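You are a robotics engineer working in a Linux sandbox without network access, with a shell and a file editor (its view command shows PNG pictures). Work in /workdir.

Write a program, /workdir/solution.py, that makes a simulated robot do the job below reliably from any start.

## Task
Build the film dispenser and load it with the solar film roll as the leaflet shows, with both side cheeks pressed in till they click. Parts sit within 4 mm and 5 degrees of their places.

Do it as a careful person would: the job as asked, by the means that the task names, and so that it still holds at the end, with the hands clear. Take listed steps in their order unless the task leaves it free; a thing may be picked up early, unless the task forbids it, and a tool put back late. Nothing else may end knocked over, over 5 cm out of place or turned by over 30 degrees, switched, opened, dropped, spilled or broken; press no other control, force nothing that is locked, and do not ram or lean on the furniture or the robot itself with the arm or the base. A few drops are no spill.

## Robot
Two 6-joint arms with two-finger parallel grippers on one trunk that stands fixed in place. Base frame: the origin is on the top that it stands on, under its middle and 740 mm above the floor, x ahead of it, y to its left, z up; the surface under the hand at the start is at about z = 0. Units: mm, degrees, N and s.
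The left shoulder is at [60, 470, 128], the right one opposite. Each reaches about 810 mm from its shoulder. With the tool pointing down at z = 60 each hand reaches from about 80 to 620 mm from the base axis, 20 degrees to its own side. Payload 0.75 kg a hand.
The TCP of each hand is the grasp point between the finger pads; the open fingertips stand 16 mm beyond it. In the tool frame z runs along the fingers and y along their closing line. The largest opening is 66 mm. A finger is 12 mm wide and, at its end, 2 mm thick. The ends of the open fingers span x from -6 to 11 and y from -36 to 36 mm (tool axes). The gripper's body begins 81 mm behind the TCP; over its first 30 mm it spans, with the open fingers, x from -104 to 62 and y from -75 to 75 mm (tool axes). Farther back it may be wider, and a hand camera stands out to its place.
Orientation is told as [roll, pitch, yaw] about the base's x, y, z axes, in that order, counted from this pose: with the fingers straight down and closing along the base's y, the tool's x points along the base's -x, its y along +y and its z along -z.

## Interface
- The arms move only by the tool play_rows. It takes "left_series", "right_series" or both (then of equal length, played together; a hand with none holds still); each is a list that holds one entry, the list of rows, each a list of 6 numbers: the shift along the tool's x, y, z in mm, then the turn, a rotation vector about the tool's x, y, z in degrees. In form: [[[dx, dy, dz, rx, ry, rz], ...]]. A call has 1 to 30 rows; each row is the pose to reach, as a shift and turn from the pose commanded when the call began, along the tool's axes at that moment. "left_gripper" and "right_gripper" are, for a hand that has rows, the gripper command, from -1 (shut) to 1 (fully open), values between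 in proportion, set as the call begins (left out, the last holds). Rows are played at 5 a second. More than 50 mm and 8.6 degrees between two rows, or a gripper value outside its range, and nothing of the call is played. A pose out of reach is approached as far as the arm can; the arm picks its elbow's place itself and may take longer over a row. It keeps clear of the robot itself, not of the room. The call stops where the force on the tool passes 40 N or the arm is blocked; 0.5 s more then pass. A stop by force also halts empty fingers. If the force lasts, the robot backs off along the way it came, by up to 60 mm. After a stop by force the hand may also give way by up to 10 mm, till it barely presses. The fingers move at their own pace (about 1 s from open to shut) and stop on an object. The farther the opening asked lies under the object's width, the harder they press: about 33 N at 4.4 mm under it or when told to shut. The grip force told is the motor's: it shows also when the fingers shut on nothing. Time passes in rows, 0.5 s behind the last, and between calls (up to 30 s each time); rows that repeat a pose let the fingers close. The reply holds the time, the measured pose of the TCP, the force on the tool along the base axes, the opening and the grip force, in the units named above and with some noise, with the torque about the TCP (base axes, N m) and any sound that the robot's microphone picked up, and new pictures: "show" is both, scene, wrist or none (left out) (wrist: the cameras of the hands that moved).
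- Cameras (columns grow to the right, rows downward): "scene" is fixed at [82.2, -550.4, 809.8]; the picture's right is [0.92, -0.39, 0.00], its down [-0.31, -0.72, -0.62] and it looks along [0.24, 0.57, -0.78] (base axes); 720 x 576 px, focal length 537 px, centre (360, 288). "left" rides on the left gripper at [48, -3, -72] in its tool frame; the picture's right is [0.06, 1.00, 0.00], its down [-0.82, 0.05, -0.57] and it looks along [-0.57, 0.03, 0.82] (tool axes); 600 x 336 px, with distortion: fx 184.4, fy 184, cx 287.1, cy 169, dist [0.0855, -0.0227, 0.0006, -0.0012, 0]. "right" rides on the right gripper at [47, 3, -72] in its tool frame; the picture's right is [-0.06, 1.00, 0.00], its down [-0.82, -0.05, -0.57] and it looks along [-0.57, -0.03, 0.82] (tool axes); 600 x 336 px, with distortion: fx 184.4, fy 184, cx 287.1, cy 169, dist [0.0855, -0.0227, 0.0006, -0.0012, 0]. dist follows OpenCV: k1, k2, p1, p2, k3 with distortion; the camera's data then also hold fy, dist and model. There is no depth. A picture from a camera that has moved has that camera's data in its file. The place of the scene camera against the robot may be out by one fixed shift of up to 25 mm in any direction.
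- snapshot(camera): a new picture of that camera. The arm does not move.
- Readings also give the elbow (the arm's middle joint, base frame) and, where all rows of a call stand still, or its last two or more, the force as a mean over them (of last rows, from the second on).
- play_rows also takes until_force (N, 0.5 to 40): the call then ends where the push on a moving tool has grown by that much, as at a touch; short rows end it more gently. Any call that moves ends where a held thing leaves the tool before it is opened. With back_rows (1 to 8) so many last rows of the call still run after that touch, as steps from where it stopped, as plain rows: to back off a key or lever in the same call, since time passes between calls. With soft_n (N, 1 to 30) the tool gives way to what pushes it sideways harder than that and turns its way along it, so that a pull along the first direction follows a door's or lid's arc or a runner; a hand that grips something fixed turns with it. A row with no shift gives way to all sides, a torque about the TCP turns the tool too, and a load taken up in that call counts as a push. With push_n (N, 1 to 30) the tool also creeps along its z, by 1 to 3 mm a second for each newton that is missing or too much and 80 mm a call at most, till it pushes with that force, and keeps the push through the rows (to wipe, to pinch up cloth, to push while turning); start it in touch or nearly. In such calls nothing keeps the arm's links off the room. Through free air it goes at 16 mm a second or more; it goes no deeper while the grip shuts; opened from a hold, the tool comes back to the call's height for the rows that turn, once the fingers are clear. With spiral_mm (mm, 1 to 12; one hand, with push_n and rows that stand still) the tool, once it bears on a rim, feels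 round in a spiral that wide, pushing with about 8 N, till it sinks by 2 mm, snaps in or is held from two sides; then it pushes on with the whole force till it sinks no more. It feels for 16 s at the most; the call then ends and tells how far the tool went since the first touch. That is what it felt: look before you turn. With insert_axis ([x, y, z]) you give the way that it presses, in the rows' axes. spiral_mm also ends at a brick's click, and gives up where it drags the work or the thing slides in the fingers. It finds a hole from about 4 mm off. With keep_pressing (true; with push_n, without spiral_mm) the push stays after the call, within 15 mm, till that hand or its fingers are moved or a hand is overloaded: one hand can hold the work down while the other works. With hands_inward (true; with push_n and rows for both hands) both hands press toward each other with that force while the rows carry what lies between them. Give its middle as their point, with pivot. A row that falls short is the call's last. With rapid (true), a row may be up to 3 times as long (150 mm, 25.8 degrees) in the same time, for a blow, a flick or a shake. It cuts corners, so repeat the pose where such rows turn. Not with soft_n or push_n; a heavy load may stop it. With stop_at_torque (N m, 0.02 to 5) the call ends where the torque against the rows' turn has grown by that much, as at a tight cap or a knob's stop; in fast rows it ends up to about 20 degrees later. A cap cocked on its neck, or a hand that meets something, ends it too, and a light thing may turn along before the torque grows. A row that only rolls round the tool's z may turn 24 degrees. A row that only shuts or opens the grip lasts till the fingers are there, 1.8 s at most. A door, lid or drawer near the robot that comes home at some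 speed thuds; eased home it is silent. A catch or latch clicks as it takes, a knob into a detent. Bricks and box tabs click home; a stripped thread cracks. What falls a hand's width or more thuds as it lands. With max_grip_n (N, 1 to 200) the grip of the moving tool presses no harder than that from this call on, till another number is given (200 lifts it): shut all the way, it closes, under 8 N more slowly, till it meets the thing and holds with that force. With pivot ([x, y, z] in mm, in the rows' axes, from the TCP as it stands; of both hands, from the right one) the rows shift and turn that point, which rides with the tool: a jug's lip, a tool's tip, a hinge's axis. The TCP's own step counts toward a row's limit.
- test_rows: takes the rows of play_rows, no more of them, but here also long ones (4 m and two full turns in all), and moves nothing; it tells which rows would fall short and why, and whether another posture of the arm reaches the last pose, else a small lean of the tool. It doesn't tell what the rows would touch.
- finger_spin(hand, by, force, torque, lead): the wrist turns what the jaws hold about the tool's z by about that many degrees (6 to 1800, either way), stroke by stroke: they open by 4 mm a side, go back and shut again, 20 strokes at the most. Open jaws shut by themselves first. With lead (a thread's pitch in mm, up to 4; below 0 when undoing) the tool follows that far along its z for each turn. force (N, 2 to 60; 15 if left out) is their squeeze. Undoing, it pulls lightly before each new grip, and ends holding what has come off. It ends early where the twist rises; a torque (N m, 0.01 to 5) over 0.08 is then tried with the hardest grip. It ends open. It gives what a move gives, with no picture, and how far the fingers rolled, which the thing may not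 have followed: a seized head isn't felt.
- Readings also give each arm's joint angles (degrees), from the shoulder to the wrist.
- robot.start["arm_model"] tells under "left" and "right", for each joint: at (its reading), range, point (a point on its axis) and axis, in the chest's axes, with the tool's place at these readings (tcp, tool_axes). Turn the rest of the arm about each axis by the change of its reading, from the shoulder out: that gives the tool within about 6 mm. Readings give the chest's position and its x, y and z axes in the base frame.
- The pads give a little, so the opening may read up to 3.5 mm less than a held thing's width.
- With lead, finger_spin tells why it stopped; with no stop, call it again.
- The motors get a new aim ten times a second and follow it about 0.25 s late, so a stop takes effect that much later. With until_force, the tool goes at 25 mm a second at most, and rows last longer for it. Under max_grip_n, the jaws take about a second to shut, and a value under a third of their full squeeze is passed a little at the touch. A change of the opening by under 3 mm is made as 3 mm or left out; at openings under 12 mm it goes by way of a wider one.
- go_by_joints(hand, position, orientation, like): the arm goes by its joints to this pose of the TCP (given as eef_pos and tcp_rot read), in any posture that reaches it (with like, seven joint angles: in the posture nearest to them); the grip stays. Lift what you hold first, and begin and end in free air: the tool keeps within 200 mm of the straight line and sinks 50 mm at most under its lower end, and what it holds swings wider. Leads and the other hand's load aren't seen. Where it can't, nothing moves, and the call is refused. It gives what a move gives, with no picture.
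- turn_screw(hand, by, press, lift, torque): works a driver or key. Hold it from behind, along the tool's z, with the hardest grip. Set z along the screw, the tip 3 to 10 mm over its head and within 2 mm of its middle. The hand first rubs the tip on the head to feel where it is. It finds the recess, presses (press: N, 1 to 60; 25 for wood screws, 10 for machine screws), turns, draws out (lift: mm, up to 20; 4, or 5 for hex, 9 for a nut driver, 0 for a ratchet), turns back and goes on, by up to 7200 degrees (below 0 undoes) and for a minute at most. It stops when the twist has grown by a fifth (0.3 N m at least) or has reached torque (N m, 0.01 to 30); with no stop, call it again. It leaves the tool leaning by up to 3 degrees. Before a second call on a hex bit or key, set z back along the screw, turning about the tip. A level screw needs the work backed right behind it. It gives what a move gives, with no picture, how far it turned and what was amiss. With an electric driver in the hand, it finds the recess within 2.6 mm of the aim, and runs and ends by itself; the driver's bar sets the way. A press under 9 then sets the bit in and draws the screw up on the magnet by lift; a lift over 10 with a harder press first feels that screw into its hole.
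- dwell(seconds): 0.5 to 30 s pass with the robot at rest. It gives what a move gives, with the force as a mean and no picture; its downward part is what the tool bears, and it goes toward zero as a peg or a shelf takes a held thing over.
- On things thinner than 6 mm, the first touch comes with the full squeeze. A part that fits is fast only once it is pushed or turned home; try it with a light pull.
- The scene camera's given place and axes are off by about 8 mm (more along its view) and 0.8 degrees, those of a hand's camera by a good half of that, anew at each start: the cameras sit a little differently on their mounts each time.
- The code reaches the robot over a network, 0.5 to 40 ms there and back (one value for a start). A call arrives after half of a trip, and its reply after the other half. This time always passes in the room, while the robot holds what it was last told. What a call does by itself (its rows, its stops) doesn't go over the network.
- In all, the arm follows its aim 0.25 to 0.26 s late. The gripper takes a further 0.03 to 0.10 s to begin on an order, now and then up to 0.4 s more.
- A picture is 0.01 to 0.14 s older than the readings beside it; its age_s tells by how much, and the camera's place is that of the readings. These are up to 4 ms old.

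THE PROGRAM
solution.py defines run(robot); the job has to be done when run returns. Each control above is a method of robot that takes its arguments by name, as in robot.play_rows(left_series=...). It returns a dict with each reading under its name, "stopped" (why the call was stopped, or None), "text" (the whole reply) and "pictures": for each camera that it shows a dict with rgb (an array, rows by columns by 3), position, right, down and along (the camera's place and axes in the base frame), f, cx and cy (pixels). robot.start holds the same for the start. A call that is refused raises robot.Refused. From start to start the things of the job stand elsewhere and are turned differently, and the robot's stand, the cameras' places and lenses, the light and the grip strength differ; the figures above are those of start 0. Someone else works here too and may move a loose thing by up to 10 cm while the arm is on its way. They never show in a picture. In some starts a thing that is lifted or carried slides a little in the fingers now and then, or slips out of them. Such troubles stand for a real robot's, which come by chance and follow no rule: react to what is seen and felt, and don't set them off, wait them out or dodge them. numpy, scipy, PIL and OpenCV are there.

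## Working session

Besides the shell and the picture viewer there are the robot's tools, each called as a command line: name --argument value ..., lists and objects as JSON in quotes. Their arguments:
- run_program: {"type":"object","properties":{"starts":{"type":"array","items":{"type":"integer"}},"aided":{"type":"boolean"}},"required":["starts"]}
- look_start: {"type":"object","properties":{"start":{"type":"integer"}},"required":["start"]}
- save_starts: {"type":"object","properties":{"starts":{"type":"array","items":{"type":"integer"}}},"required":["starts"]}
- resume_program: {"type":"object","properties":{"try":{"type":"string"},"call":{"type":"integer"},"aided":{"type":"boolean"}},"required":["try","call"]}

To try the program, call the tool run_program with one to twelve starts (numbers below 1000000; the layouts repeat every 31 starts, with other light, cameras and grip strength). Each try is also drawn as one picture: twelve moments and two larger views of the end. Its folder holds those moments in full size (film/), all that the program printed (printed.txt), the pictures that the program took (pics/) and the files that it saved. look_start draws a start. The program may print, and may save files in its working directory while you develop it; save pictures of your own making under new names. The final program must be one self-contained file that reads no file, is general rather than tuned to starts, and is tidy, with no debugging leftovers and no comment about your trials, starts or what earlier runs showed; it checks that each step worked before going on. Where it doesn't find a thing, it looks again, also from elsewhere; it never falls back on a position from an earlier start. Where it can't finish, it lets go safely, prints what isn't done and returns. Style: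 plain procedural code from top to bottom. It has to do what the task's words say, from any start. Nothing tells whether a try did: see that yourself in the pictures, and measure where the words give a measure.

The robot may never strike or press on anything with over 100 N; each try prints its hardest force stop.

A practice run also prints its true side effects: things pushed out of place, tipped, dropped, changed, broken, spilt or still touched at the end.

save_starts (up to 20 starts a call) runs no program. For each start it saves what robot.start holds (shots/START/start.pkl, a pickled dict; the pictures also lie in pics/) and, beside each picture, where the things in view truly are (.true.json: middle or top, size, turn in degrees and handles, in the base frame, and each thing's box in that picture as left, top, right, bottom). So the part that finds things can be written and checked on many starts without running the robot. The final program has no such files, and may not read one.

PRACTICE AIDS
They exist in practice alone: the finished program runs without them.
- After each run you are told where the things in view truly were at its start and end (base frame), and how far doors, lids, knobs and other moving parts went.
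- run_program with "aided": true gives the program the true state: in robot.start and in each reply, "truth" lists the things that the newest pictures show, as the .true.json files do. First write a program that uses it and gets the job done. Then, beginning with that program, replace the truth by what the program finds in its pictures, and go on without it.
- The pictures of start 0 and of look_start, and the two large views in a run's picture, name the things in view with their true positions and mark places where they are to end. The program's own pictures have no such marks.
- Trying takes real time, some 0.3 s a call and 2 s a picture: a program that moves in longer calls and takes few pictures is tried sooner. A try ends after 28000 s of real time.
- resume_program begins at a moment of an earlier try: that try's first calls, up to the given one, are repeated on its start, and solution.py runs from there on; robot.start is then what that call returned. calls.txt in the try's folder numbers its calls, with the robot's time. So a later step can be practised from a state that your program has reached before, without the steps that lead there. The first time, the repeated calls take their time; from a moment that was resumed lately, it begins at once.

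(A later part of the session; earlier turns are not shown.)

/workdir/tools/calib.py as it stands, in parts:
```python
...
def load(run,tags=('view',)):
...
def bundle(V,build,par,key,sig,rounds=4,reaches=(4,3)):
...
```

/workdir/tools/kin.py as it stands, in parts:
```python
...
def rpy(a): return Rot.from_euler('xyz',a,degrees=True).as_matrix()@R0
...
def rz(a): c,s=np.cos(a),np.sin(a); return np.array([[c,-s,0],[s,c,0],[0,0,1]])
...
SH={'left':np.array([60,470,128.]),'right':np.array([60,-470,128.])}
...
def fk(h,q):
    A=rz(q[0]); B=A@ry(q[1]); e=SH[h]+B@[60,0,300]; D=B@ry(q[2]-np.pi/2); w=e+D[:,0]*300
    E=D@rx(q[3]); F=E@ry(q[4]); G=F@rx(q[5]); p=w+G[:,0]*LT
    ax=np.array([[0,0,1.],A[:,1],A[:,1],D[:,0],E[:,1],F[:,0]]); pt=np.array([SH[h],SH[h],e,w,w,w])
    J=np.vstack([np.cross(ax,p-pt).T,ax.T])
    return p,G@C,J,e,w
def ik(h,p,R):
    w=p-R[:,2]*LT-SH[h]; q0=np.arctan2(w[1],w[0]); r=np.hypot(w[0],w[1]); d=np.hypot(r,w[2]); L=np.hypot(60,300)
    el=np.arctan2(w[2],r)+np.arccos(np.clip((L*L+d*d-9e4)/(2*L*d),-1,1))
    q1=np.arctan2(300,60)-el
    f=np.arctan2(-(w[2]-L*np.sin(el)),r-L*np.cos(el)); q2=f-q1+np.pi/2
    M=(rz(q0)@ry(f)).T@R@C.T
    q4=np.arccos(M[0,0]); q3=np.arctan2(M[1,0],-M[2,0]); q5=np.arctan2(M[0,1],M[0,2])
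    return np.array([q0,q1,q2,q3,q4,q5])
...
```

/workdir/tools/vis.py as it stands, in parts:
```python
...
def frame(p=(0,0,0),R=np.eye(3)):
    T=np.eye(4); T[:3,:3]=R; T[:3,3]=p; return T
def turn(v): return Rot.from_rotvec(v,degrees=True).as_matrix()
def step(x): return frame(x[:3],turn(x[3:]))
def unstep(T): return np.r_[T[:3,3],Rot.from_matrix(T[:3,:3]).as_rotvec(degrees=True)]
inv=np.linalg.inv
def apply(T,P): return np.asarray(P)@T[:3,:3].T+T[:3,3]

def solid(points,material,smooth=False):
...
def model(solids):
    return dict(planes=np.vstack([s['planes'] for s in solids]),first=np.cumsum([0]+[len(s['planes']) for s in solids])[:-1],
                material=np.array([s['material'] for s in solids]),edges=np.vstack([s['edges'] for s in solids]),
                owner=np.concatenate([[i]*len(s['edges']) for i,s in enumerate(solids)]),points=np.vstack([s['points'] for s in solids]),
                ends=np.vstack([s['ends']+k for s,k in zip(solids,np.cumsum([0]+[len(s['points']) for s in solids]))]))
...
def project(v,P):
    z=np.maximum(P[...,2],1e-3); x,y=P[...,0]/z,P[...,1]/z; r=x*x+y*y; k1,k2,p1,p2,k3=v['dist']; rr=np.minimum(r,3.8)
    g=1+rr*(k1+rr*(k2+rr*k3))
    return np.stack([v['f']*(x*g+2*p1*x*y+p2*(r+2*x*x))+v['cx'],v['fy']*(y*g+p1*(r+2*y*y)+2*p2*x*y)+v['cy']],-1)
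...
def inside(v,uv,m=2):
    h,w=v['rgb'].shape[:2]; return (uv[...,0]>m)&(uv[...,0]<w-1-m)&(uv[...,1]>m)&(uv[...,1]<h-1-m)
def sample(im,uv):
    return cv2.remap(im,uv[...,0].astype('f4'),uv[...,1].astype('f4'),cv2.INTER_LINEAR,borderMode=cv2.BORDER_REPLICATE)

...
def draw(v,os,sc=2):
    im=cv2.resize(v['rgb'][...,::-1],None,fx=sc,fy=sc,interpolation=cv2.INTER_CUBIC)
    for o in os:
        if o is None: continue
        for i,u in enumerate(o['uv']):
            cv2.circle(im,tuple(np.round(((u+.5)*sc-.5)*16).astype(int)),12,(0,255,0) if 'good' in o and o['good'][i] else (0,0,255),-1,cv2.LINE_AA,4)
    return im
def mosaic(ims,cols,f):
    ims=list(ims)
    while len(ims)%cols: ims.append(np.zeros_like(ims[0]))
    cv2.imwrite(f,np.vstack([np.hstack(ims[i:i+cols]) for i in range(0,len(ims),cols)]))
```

View /workdir/view/c.png

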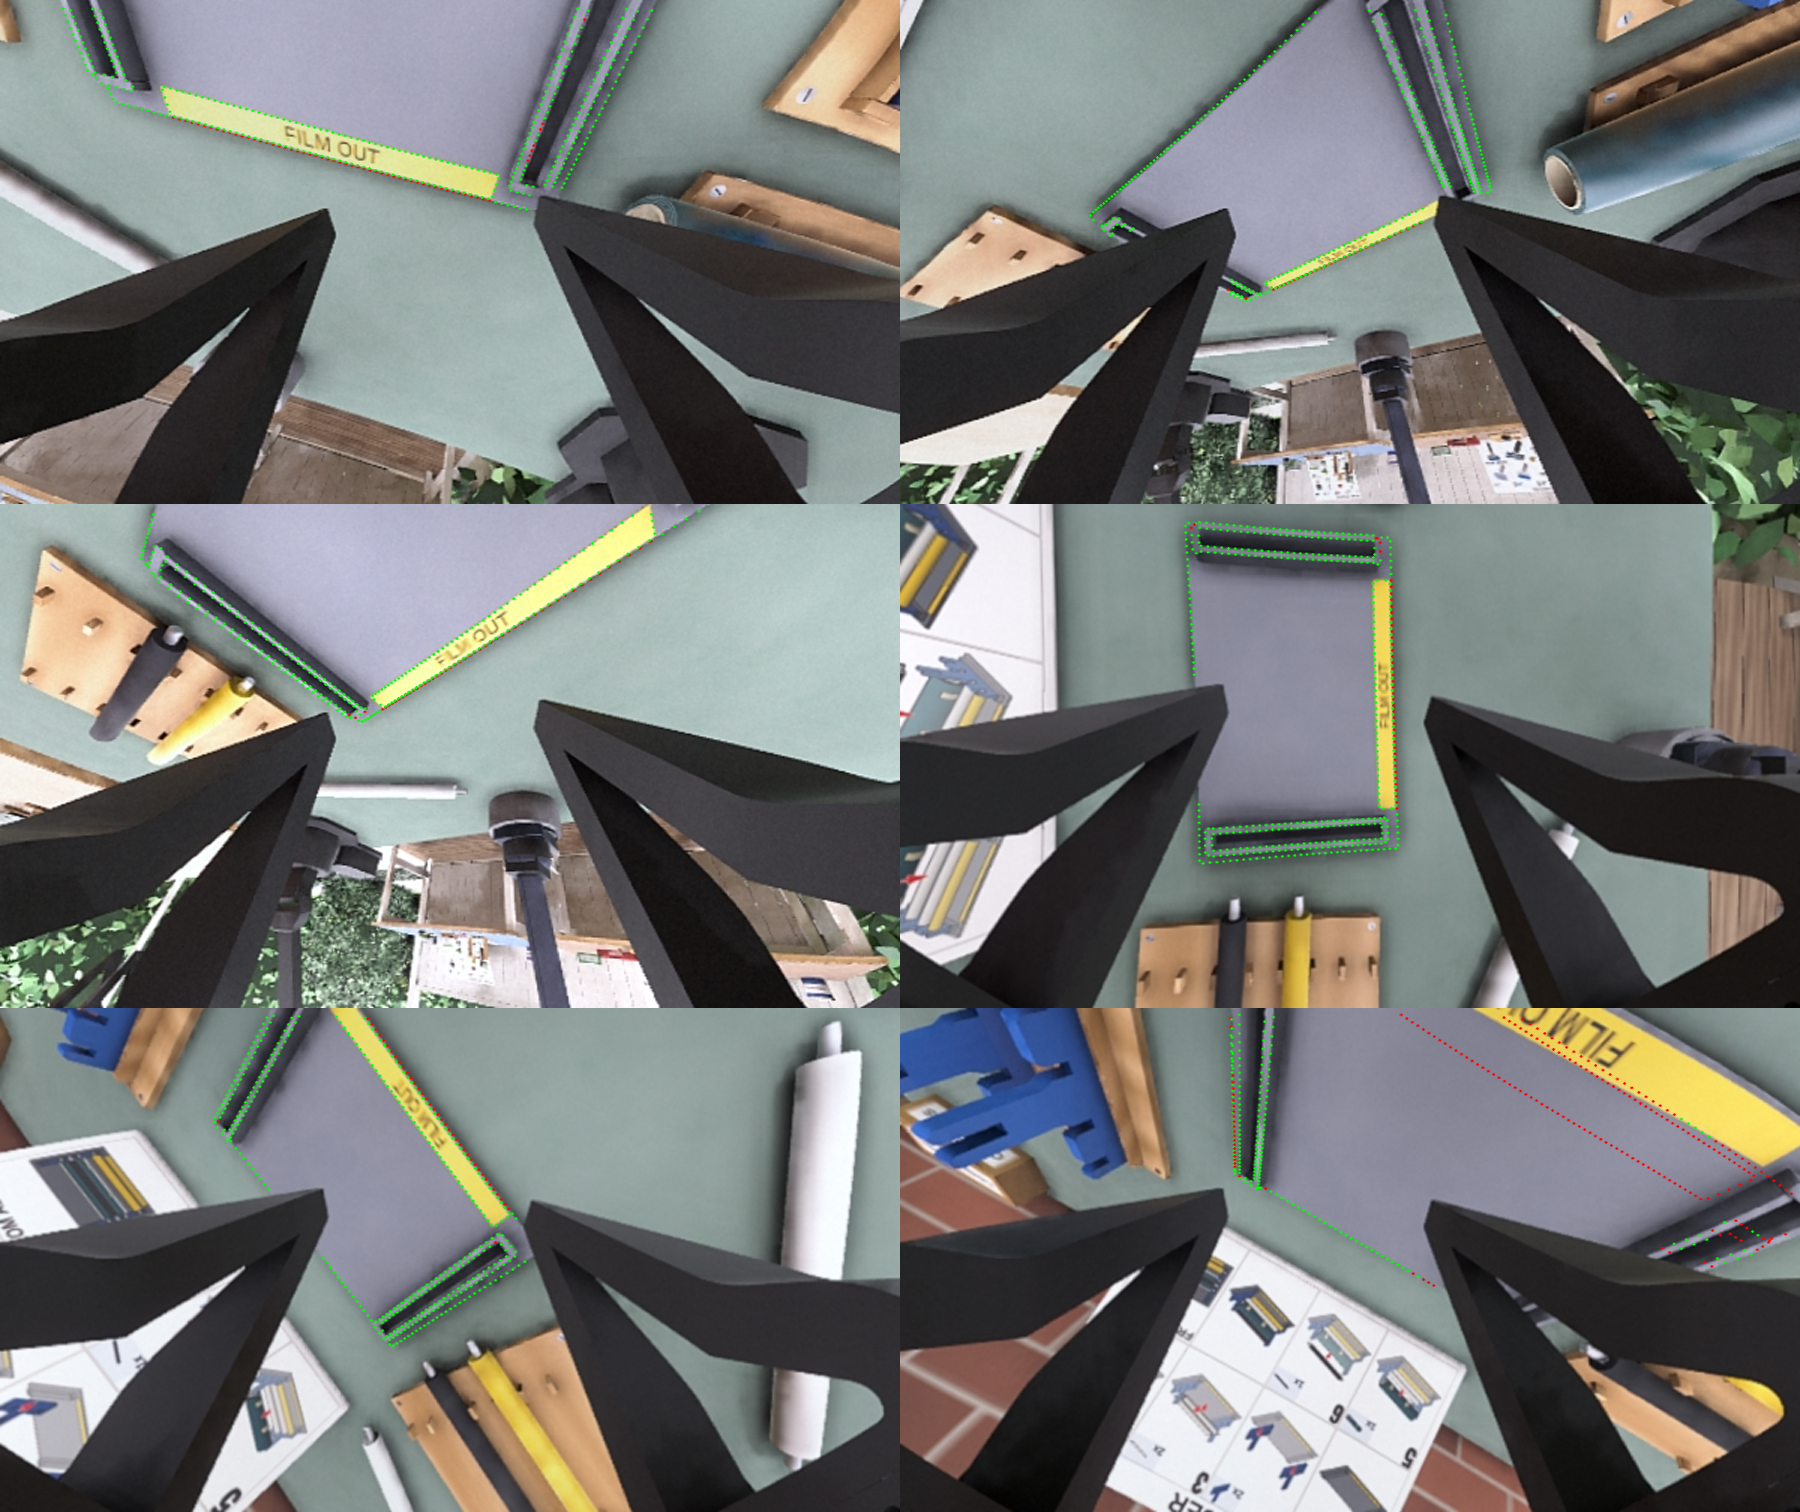

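```bash
cd /workdir; cat > tools/an3.py <<'E'
import sys,pickle; sys.path.insert(0,'tools')
from vis import *
from kin import *
from scipy.optimize import least_squares
np.set_printoptions(precision=2,suppress=True,linewidth=200)
V=pickle.load(open('view/basefit.pkl','rb'))
def grav(h,q):
    p,R,J,e,w=fk(h,q); A=rz(q[0]); r=A[:,0]
    hand=w+R[:,2]*100-R[:,0]*8
    t=lambda c,m,j,o: np.cross(c-o,[0,0,-9.81*m])@J[3:,j]/1000
    S=SH[h]
    return np.array([0,t((S+e)/2,.8,1,S)+t((e+w)/2,1.,1,S)+t(hand,.9,1,S),t((e+w)/2,1.,2,e)+t(hand,.9,2,e),t(hand,.9,3,w),t(hand,.9,4,w),t(hand,.9,5,w)])
for run in ('006_start1','006_start12','006_start21'):
  for h in ('right','left'):
    W=[v for v in V if v['run']==run and v['hand']==h and v['o']['good'].mean()>.7]
    if not W: continue
    print(run,h)
    for v in W:
        r=v['r']; v['tool']=frame(r[h+'_eef_pos'],rpy(r[h+'_tcp_rot'])); v['q']=ik(h,v['tool'][:3,3],v['tool'][:3,:3]); v['M']=inv(v['tool'])@v['told']; v['true']=v['B']@inv(v['T']); v['g']=grav(h,v['q'])
        tt=v['true']@inv(v['M'])
        if run=='006_start1': print('   q',np.degrees(v['q']).round(0),'dp',tt[:3,3]-v['tool'][:3,3],'rot(tool)',unstep(inv(v['tool'])@tt)[3:],'g',v['g'][1:], 'sd',np.sqrt(np.diag(inv(v['o']['H'])))[[0,3]]*.3)
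    def res(x,mode,out=False):
        o=[]
        for v in W:
            dq=x[:6].copy()
            if mode>=1: dq+=x[15:21]*v['g']
            if mode>=2: dq+=x[21:27]*np.tanh(v['g']/.05)
            if mode>=3: dq+=x[27:33]*(v['q']-W[len(W)//2]['q'])
            p,R=fk(h,v['q']+np.radians(dq))[:2]
            cam=frame(p,R)@step(x[6:12])@v['M']; B=v['B']@step([x[12],x[13],0,0,0,x[14]])
            d=unstep(inv(frame(p,R))@B@inv(v['T'])@inv(v['M'])@inv(step(x[6:12])))
            o.append(d*[1,1,1,4,4,4])
        if out: return np.array(o)/[1,1,1,4,4,4]
        return np.r_[np.ravel(o),x[:6]/3,x[6:9]/4,x[9:12]/.6,x[12:15]/.3,x[15:]/2]
    for mode in (0,1,2,3):
        s=least_squares(res,np.zeros(33),args=(mode,),loss='soft_l1'); r=res(s.x,mode,True)
        print(mode,'rms',r.std(0),'off',s.x[:6],'cam',s.x[6:12],'flex',s.x[15:21] if mode else '','play',s.x[21:27] if mode>1 else '','scale',s.x[27:] if mode>2 else '')
E
python3 tools/an3.py
```

```text
006_start1 right
   q [  47.    6.  103.    9.   66. -156.] dp [-3.    3.92 -9.45] rot(tool) [0.09 1.55 1.15] g [ 6.01  3.92 -0.15  0.02 -0.01] sd [0.1  0.25]
   q [  35.   41.   44.   13.  107. -117.] dp [ -1.48   6.64 -11.01] rot(tool) [1.49 0.72 1.68] g [ 9.33  3.9  -0.25 -0.19  0.  ] sd [0.05 0.12]
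   q [  44.   19.   79.   20.   81. -109.] dp [-1.96  7.24 -9.41] rot(tool) [1.45 0.6  1.47] g [ 7.57  4.09 -0.36 -0.01 -0.01] sd [0.19 0.13]
   q [  24.   28.   58.   22.  108. -109.] dp [-1.16  7.17 -9.54] rot(tool) [1.56 0.69 1.83] g [ 8.28  3.87 -0.38 -0.21  0.01] sd [0.19 0.2 ]
   q [  48.    5.   97.    9.   54. -100.] dp [-1.75  5.9  -7.1 ] rot(tool) [2.29 0.02 1.08] g [ 6.35  4.36 -0.18  0.33 -0.03] sd [0.1  0.15]
   q [ 63.  37.  54. -21.  95. -76.] dp [-1.45  7.04 -9.86] rot(tool) [ 2.48 -0.3   1.22] g [ 9.19  4.05  0.25 -0.06 -0.  ] sd [0.14 0.13]
   q [ 55.  30.  56. -11.  97. -68.] dp [-0.42  7.36 -9.8 ] rot(tool) [ 2.32 -0.78  1.3 ] g [ 8.65  4.09  0.11 -0.02 -0.  ] sd [0.11 0.18]
   q [ 61. -16. 125. -26.  47.  22.] dp [-1.41  7.25 -5.66] rot(tool) [-0.56 -3.25  0.71] g [ 3.78  4.35  0.27  0.36 -0.02] sd [0.11 0.16]
   q [ 58.  37.  44.  -9. 108.  59.] dp [ 0.85  2.74 -9.74] rot(tool) [-1.86 -2.72  1.59] g [ 9.12  3.96  0.19 -0.1  -0.01] sd [0.14 0.1 ]
   q [ 58.  32.  57. -13.  98.  73.] dp [ 0.72  2.25 -9.31] rot(tool) [-2.16 -2.45  1.42] g [ 8.78  4.03  0.27 -0.09 -0.01] sd [0.12 0.11]
   q [ 47.  -5. 100.  12.  77.  85.] dp [ -0.29   3.25 -10.09] rot(tool) [-2.12 -1.86  1.35] g [ 5.01  4.22 -0.11  0.12  0.01] sd [0.1  0.15]
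   q [ 65. -15. 119. -10.  46. 126.] dp [-2.85  5.42 -6.68] rot(tool) [-2.12  0.1   0.73] g [3.91 4.41 0.17 0.39 0.03] sd [0.15 0.13]
   q [ 38.  26.  70.  16.  82. 136.] dp [ -1.75   4.18 -10.7 ] rot(tool) [-2.19 -0.07  1.39] g [ 8.26  4.1  -0.2  -0.01 -0.01] sd [0.22 0.27]
   q [ 61.  36.  46. -18. 105. 162.] dp [-1.02  3.03 -9.21] rot(tool) [-1.6   1.15  1.41] g [ 8.94  3.9   0.27 -0.15  0.02] sd [0.32 0.21]
0 rms [0.81 0.79 0.74 0.19 0.13 0.11] off [ 0.79 -0.63  1.62 -0.88 -3.12  1.78] cam [-1.32 -0.88  6.44 -0.09 -0.84  0.07] flex  play  scale 
1 rms [0.82 0.86 0.56 0.21 0.14 0.11] off [ 0.81 -1.26  0.83 -0.89 -3.07  1.81] cam [-1.35 -0.78  7.1  -0.06 -0.87  0.06] flex [-0.    0.06  0.22  0.31  0.01 -0.39] play  scale 
2 rms [0.81 0.82 0.57 0.21 0.14 0.11] off [ 0.81 -0.87  0.71 -0.9  -3.09  1.82] cam [-1.35 -0.81  7.11 -0.05 -0.86  0.06] flex [ 0.    0.06  0.18  0.13  0.29 -0.01] play [ 0.   -0.38  0.31  0.05 -0.07 -0.14] scale 
3 rms [0.64 0.75 0.48 0.22 0.13 0.15] off [ 0.91 -0.91  0.33 -0.79 -2.76  1.88] cam [-1.39 -0.86  8.19 -0.06 -0.83  0.07] flex [-0.    0.04  0.29 -0.35  0.11 -0.  ] play [ 0.   -0.4   0.15  0.05 -0.09 -0.18] scale [ 0.49  0.17 -0.05 -0.25 -0.25  0.04]
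006_start1 left
   q [ -49.   24.   70.  -31.   61. -135.] dp [ -3.94   2.71 -12.42] rot(tool) [-0.35 -2.7   4.22] g [8.47 4.44 0.37 0.27 0.01] sd [0.09 0.11]
   q [ -60.   10.   92.  -15.   51. -104.] dp [ 2.67  3.03 -9.54] rot(tool) [-1.57 -2.04  4.46] g [ 6.91  4.41  0.11  0.36 -0.02] sd [0.08 0.11]
   q [-75.  38.  56.  25.  74. -74.] dp [8.81 0.18 0.85] rot(tool) [-2.12 -1.99  3.34] g [ 9.54  4.33 -0.42  0.19 -0.  ] sd [0.16 0.07]
   q [-43.  20.  83. -34.  53. -60.] dp [  1.36   0.4  -11.76] rot(tool) [-2.7  -0.69  4.43] g [ 8.03  4.41  0.32  0.29 -0.04] sd [0.05 0.23]
   q [-55. -11. 115. -29.  43. -46.] dp [ 2.62 -1.37 -9.14] rot(tool) [-2.51 -0.04  4.85] g [ 4.57  4.51  0.23  0.43 -0.05] sd [0.32 0.16]
   q [-60.  21.  75. -10.  56. -15.] dp [ 5.34 -3.13 -6.02] rot(tool) [-2.29  0.46  4.47] g [ 8.23  4.56  0.1   0.46 -0.02] sd [0.08 0.16]
   q [-22. -11. 112. -38.  77.  23.] dp [ 0.81 -1.   -7.7 ] rot(tool) [-1.71  2.22  3.67] g [ 4.24  4.18  0.53  0.04 -0.04] sd [0.85 0.25]
   q [-64.  38.  48.   4.  80.  30.] dp [ 3.97 -5.63 -4.06] rot(tool) [-1.37  2.07  3.31] g [ 9.65  4.38 -0.02  0.27  0.01] sd [0.58 0.2 ]
   q [-53.  31.  57. -16.  93.  47.] dp [ 0.7  -3.97 -6.25] rot(tool) [-0.88  2.42  2.97] g [ 8.82  4.15  0.3   0.04 -0.01] sd [0.1  0.31]
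   q [-66.  23.  77.   6.  70.  53.] dp [ 1.16 -4.88 -5.04] rot(tool) [-0.72  2.12  3.75] g [ 8.16  4.25 -0.03  0.19  0.01] sd [0.07 0.13]
   q [-72.  30.  65.  24.  75.  60.] dp [ 1.91 -5.16 -2.39] rot(tool) [-0.25  2.11  3.36] g [ 8.85  4.3  -0.29  0.17  0.02] sd [0.07 0.11]
   q [-58.  22.  79.   5.  67.  85.] dp [-0.69 -3.66 -5.54] rot(tool) [0.79 1.61 3.83] g [ 8.02  4.25 -0.    0.2   0.02] sd [0.07 0.27]
   q [-64.  21.  76.  15.  58. 115.] dp [-1.63 -1.99 -6.28] rot(tool) [1.59 0.77 4.07] g [ 8.15  4.43 -0.14  0.33  0.02] sd [0.07 0.14]
0 rms [0.88 0.81 0.53 0.1  0.12 0.07] off [-0.59  0.71 -1.07  2.31  1.69  2.5 ] cam [-5.54  2.06  4.87 -0.39 -0.28  0.08] flex  play  scale 
1 rms [0.86 0.68 0.31 0.1  0.13 0.07] off [-0.56  1.17 -1.29  2.25  1.65  2.62] cam [-5.41  1.91  4.63 -0.38 -0.27  0.09] flex [-0.   -0.05  0.03  0.13  0.23 -0.51] play  scale 
2 rms [0.84 0.64 0.32 0.1  0.13 0.07] off [-0.55  0.84 -0.88  2.24  1.78  2.64] cam [-5.4   1.9   4.41 -0.39 -0.28  0.09] flex [ 0.   -0.05  0.03  0.18  0.32 -0.03] play [-0.    0.37 -0.38 -0.03 -0.2  -0.13] scale 
3 rms [0.45 0.38 0.33 0.11 0.13 0.07] off [-0.58  0.39 -0.41  2.02  1.63  2.61] cam [-5.5   1.76  4.27 -0.39 -0.32  0.08] flex [-0.    0.04 -0.06  0.63  0.37 -0.05] play [-0.    0.17 -0.18 -0.03  0.1  -0.15] scale [-0.03  0.07  0.7   0.35  0.39 -0.  ]
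006_start12 right
0 rms [0.78 0.69 1.08 0.2  0.17 0.12] off [ 0.13  0.29 -0.2  -1.41  0.68  1.32] cam [ 3.14  2.31  1.76 -0.21 -0.14  0.05] flex  play  scale 
1 rms [0.73 0.58 0.91 0.16 0.18 0.12] off [ 0.11  0.61 -1.18 -1.36  0.75  1.22] cam [ 3.07  2.17  1.96 -0.15 -0.21  0.04] flex [-0.   -0.04  0.21  0.05  0.38 -0.45] play  scale 
2 rms [0.75 0.56 0.9  0.17 0.17 0.11] off [ 0.12  0.43 -0.85 -1.37  0.73  1.22] cam [ 3.1   2.16  1.81 -0.15 -0.2   0.04] flex [-0.   -0.04  0.22  0.14  0.46  0.03] play [ 0.    0.19 -0.37 -0.02 -0.04 -0.15] scale 
3 rms [0.65 0.5  0.9  0.17 0.17 0.08] off [ 0.13 -0.01 -0.47 -1.3   0.87  1.27] cam [ 2.97  2.12  2.51 -0.17 -0.21  0.04] flex [0.   0.09 0.13 0.25 0.7  0.02] play [-0.   -0.   -0.21 -0.   -0.06 -0.07] scale [-0.02 -0.29  0.57  0.12  0.45  0.01]
006_start12 left
0 rms [0.66 0.78 0.76 0.17 0.17 0.13] off [ 0.78 -0.39  0.86 -2.29 -0.9   3.48] cam [1.17 0.06 1.89 0.06 0.16 0.09] flex  play  scale 
1 rms [0.72 0.77 0.45 0.18 0.16 0.12] off [ 0.82 -0.97  1.58 -2.35 -0.87  3.53] cam [1.19 0.05 2.41 0.05 0.19 0.09] flex [ 0.    0.06 -0.15  0.19  0.16 -0.3 ] play  scale 
2 rms [0.72 0.76 0.45 0.18 0.16 0.12] off [ 0.81 -0.66  1.22 -2.34 -0.89  3.53] cam [1.2  0.04 2.34 0.05 0.19 0.09] flex [-0.    0.05 -0.18  0.2   0.12 -0.01] play [ 0.   -0.29  0.52 -0.02  0.01 -0.09] scale 
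3 rms [0.49 0.55 0.49 0.17 0.17 0.16] off [ 0.8  -0.13  0.95 -2.37 -0.78  3.51] cam [1.25 0.16 3.17 0.06 0.18 0.09] flex [ 0.   -0.1  -0.12 -0.57  0.18 -0.01] play [-0.   -0.06  0.41  0.01  0.03 -0.04] scale [ 0.42  0.74 -0.18 -0.52 -0.09 -0.  ]
006_start21 right
0 rms [0.47 0.63 0.23 0.19 0.11 0.08] off [-0.67  0.19  0.26  0.46  0.46 -0.38] cam [ 2.53  0.71 -1.23 -0.02  0.13 -0.01] flex  play  scale 
1 rms [0.44 0.68 0.18 0.18 0.11 0.09] off [-0.67  0.25 -0.3   0.43  0.46 -0.38] cam [ 2.54  0.71 -1.34 -0.01  0.12 -0.02] flex [ 0.   -0.01  0.14 -0.21 -0.02 -0.4 ] play  scale 
2 rms [0.43 0.68 0.17 0.17 0.11 0.08] off [-0.67  0.17 -0.23  0.43  0.44 -0.35] cam [ 2.54  0.72 -1.39 -0.02  0.12 -0.01] flex [-0.   -0.01  0.15 -0.1   0.01 -0.02] play [-0.    0.08 -0.1  -0.04 -0.01 -0.14] scale 
3 rms [0.37 0.66 0.18 0.17 0.11 0.09] off [-0.68 -0.23 -0.02  0.46  0.61 -0.38] cam [ 2.44  0.7  -0.67 -0.    0.1  -0.01] flex [ 0.    0.08  0.05  0.1  -0.04 -0.03] play [ 0.   -0.1  -0.01 -0.03 -0.02 -0.18] scale [ 0.28 -0.33  0.18  0.23 -0.06 -0.01]
```

```bash
cd /workdir
cat > tools/cams.py <<'E'
import sys,pickle; sys.path.insert(0,'tools')
from calib import *
from kin import fk,ik,rpy
from scipy.optimize import least_squares
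F=pickle.load(open('view/basefit.pkl','rb'))
def cam(h,r,told,x):
    p,R=np.array(r[h+'_eef_pos']),rpy(r[h+'_tcp_rot']); q=ik(h,p,R)
    return frame(*fk(h,q+np.radians(x[:6]))[:2])@step(x[6:12])@inv(frame(*fk(h,q)[:2]))@told
def calibrate(run,h):
    W=[v for v in F if v['run']==run and v['hand']==h and v['o']['good'].mean()>.7]
    f=lambda x:np.r_[np.ravel([unstep(inv(cam(h,v['r'],v['told'],x))@v['B']@inv(v['T']))*[1,1,1,4,4,4] for v in W]),x/[2,2,2,2,2,2,4,4,4,.5,.5,.5]]
    return least_squares(f,np.zeros(12),loss='soft_l1').x
def calibrated(run,tags=('view',)):
    V,tr=load(run,tags); X={h:calibrate(run,h) for h in {v['hand'] for v in V}}
    for v in V: v['C']=cam(v['hand'],v['r'],v['told'],X[v['hand']])
    return V,tr,X
def rect(v,T,xs,ys):
    X,Y=np.meshgrid(xs,ys); P=apply(inv(v['C'])@T,np.dstack([X,Y,X*0])); uv=project(v,P); im=sample(v['rgb'][...,::-1].copy(),uv); im[~inside(v,uv)]=0; return im
if __name__=='__main__':
    ims=[]
    for run in ('006_start1','006_start12'):
        V,tr,X=calibrated(run); c=[t['centre'] for t in tr if t['name']=='side cheek']
        for v in V[14:22]:
            k=min(c,key=lambda k:abs(k[1]-v['C'][1,3])); dy=v['C'][1,3]-k[1]
            if abs(dy)<70: continue
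            im=rect(v,frame([k[0],k[1]+5*np.sign(dy),9],turn([90,0,0])),np.arange(-90,90,.2),np.arange(130,-5,-.2))
            for x in range(-80,90,10): cv2.line(im,((x+90)*5,0),((x+90)*5,700),(255,255,255) if x==0 else (90,90,90))
            for z in range(0,130,10): cv2.line(im,(0,(130-z)*5),(900,(130-z)*5),(255,255,255) if z%50==0 else (90,90,90))
            ims.append((abs(dy),im))
    ims.sort(key=lambda x:-x[0]); print([i[0] for i in ims]); mosaic([i[1] for i in ims[:4]],2,'view/c.png')
E
python3 tools/cams.py
```

```text
[np.float64(96.76346002511383), np.float64(81.52730430990181), np.float64(72.01952450584105)]
```

View /workdir/view/c.png

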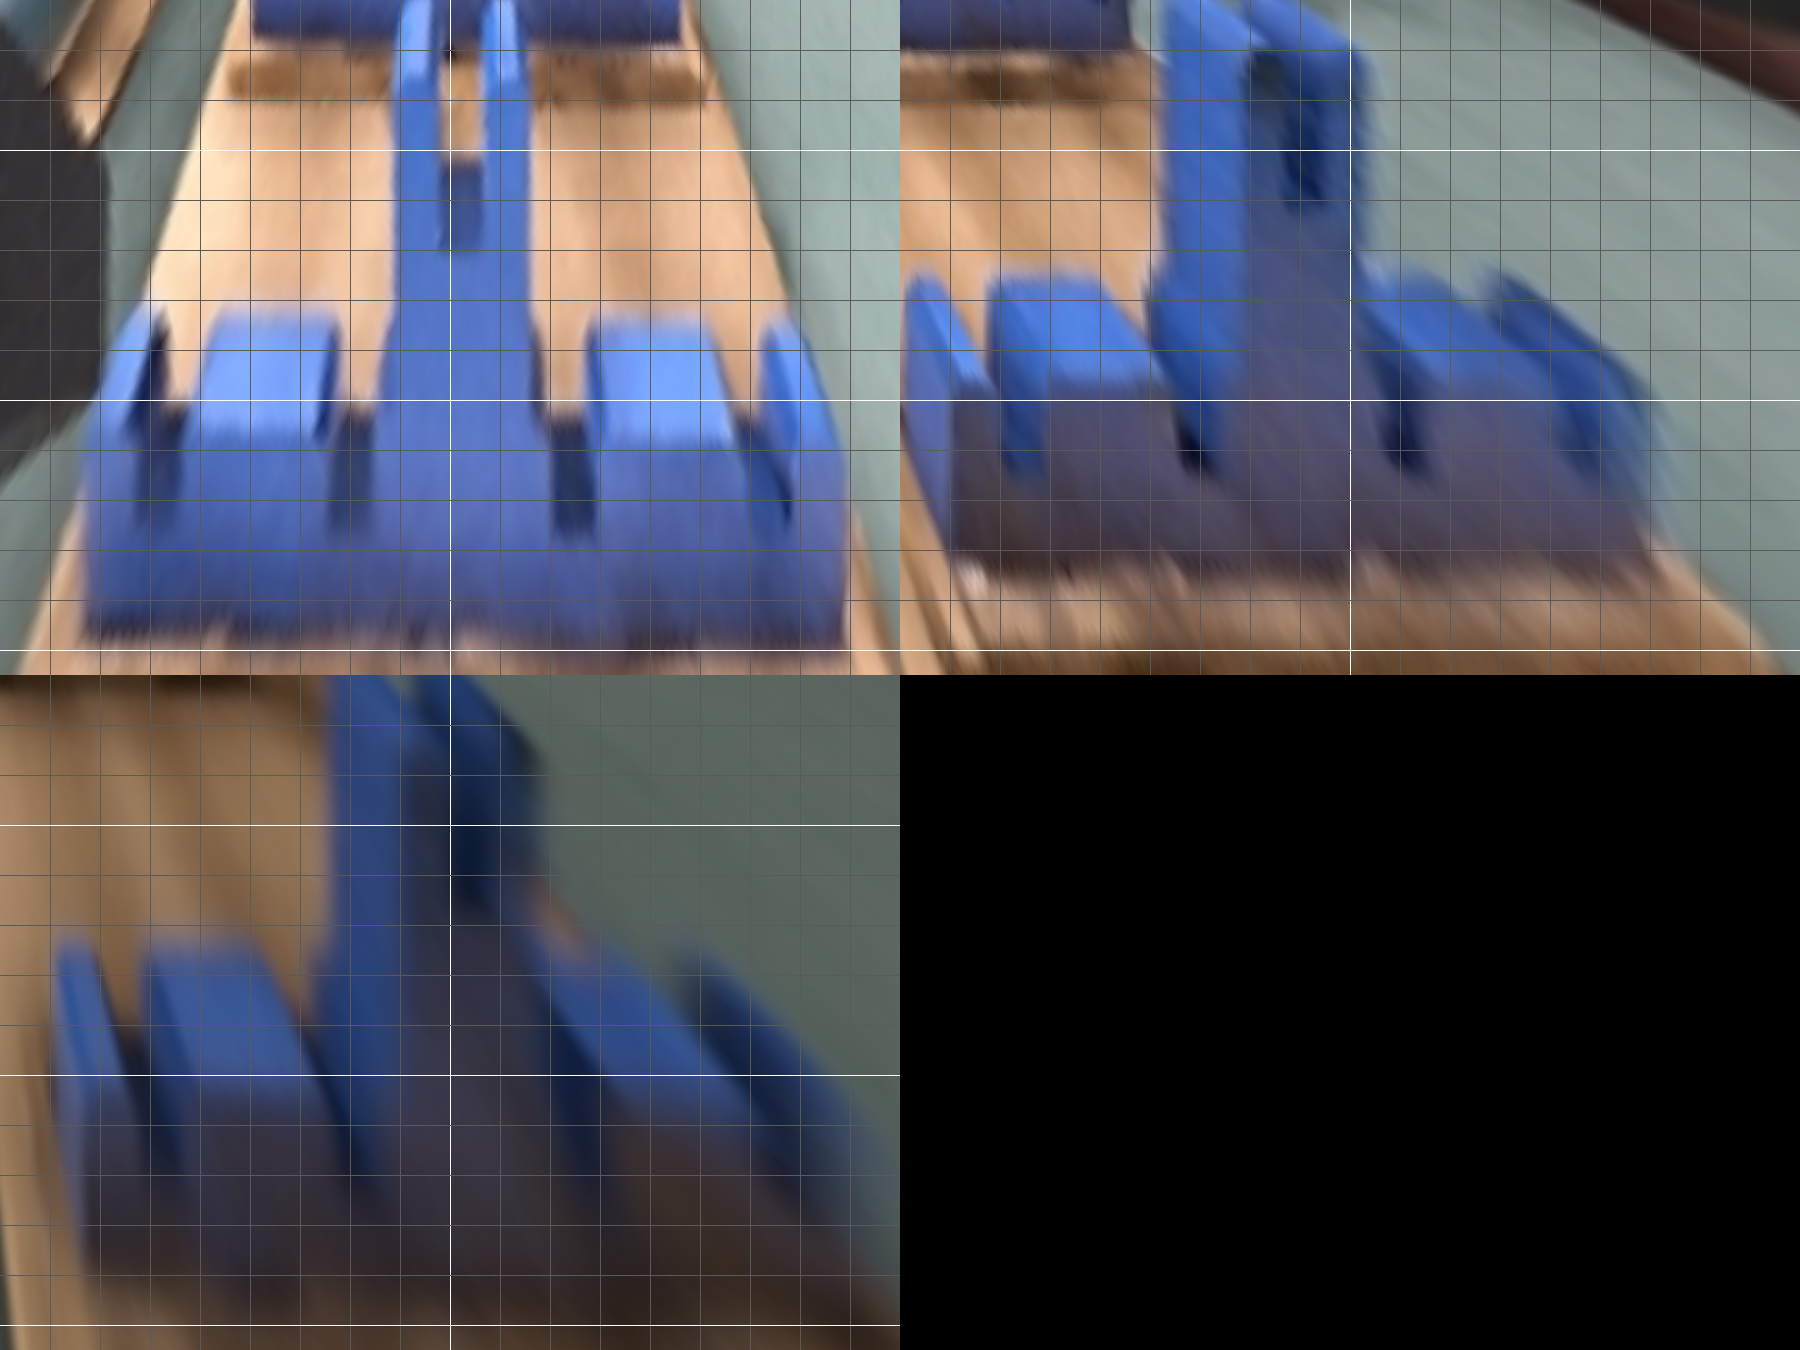

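```bash
cd /workdir; cat > tools/cheekfit.py <<'E'
import sys; sys.path.insert(0,'tools')
from cams import *
def cheek_model(p):
    S=[]; t=p['t']; c=p['ch']
    def slab(pts,s): S.append(solid([(x,s*y,z) for y,z in pts for x in (-t,t)],BLUE))
    slab([(-75,0),(75,0),(75,p['nb']),(-75,p['nb'])],1)
    a=p['n1']-p['nw']
    slab([(-a,20),(a,20),(a,p['z1']),(p['tw'],p['z2']),(-p['tw'],p['z2']),(-a,p['z1'])],1)
    slab([(-p['tw'],40),(p['tw'],40),(p['tw'],p['sb']),(-p['tw'],p['sb'])],1)
    tooth=lambda a,b,z0,z1,c,d:[(a,z0),(b,z0),(b,z1-p['cv']),(b-d,z1),(a+c,z1),(a,z1-p['cv'])]
    for s in (-1,1):
        slab(tooth(p['n1']+p['nw'],p['n2']-p['nw'],20,p['lt'],c,c),s); slab(tooth(p['n2']+p['nw'],75,20,p['lt'],c,p['co']),s); slab(tooth(p['sw'],p['tw'],70,p['top'],c,p['co']),s)
    return model(S)
if __name__=='__main__':
    par=dict(t=5,ch=2.5,co=2.5,cv=3,nb=28,n1=22,n2=61,nw=4.5,z1=42,z2=48,tw=13.5,sb=84,lt=46,sw=4.5,top=120); W=[]; m=cheek_model(par)
    stand=model([box((-11,11),(-81,81),(-9,13),WOOD)])
    for run in ('006_start1','006_start12','006_start21','004_start1'):
        if run[2]=='4':
            V,tr=load(run,('cheek','roll','slot')); X=calibrate('006_start1','right'); V=[v for v in V if v['hand']=='right']
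            for v in V: v['C']=cam('right',v['r'],v['told'],X); v['mask']=W[0]['mask']
            V=V[4:]
        else: V,tr,X=calibrated(run); V=V[14:22]
        c=[frame(t['centre'][:2]+[9],turn([0,0,-90])) for t in tr if t['name']=='side cheek']
        for v in V:
            for i in (0,1):
                w=dict(v); Ci=inv(v['C']); w['others']=[(m,Ci@c[1-i]),(stand,Ci@c[0]),(stand,Ci@c[1])]; w['T0']=Ci@c[i]
                w['T'],o=fit(w,m,w['T0'],w['others'],reaches=(8,5,3),sigma=(3,3,3,1,1,1)); W.append(w)
    import calib
    calib.fit=lambda v,m,T,others,reaches:fit(v,m,v['T0'],others,(6,4,3),sigma=(3,3,3,1,1,1))
    bundle(W,cheek_model,par,'T',{'top':.01},rounds=5)
    print(np.mean([unstep(inv(v['T0'])@v['T']) for v in W],0))
    mosaic([draw(W[i],[W[i]['o'],W[i+1]['o']],1.6) for i in (len(W)-10,len(W)-8,16,20)],2,'view/c.png')
E
python3 tools/cheekfit.py | tail -3
```

```text
Traceback (most recent call last):
  File "/workdir/tools/cheekfit.py", line 19, in <module>
    V,tr=load(run,('cheek','roll','slot')); X=calibrate('006_start1','right'); V=[v for v in V if v['hand']=='right']
         ~~~~^^^^^^^^^^^^^^^^^^^^^^^^^^^^^
  File "/workdir/tools/calib.py", line 6, in load
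    for t,r,c in L:
        ^^^^^
ValueError: not enough values to unpack (expected 3, got 2)
```

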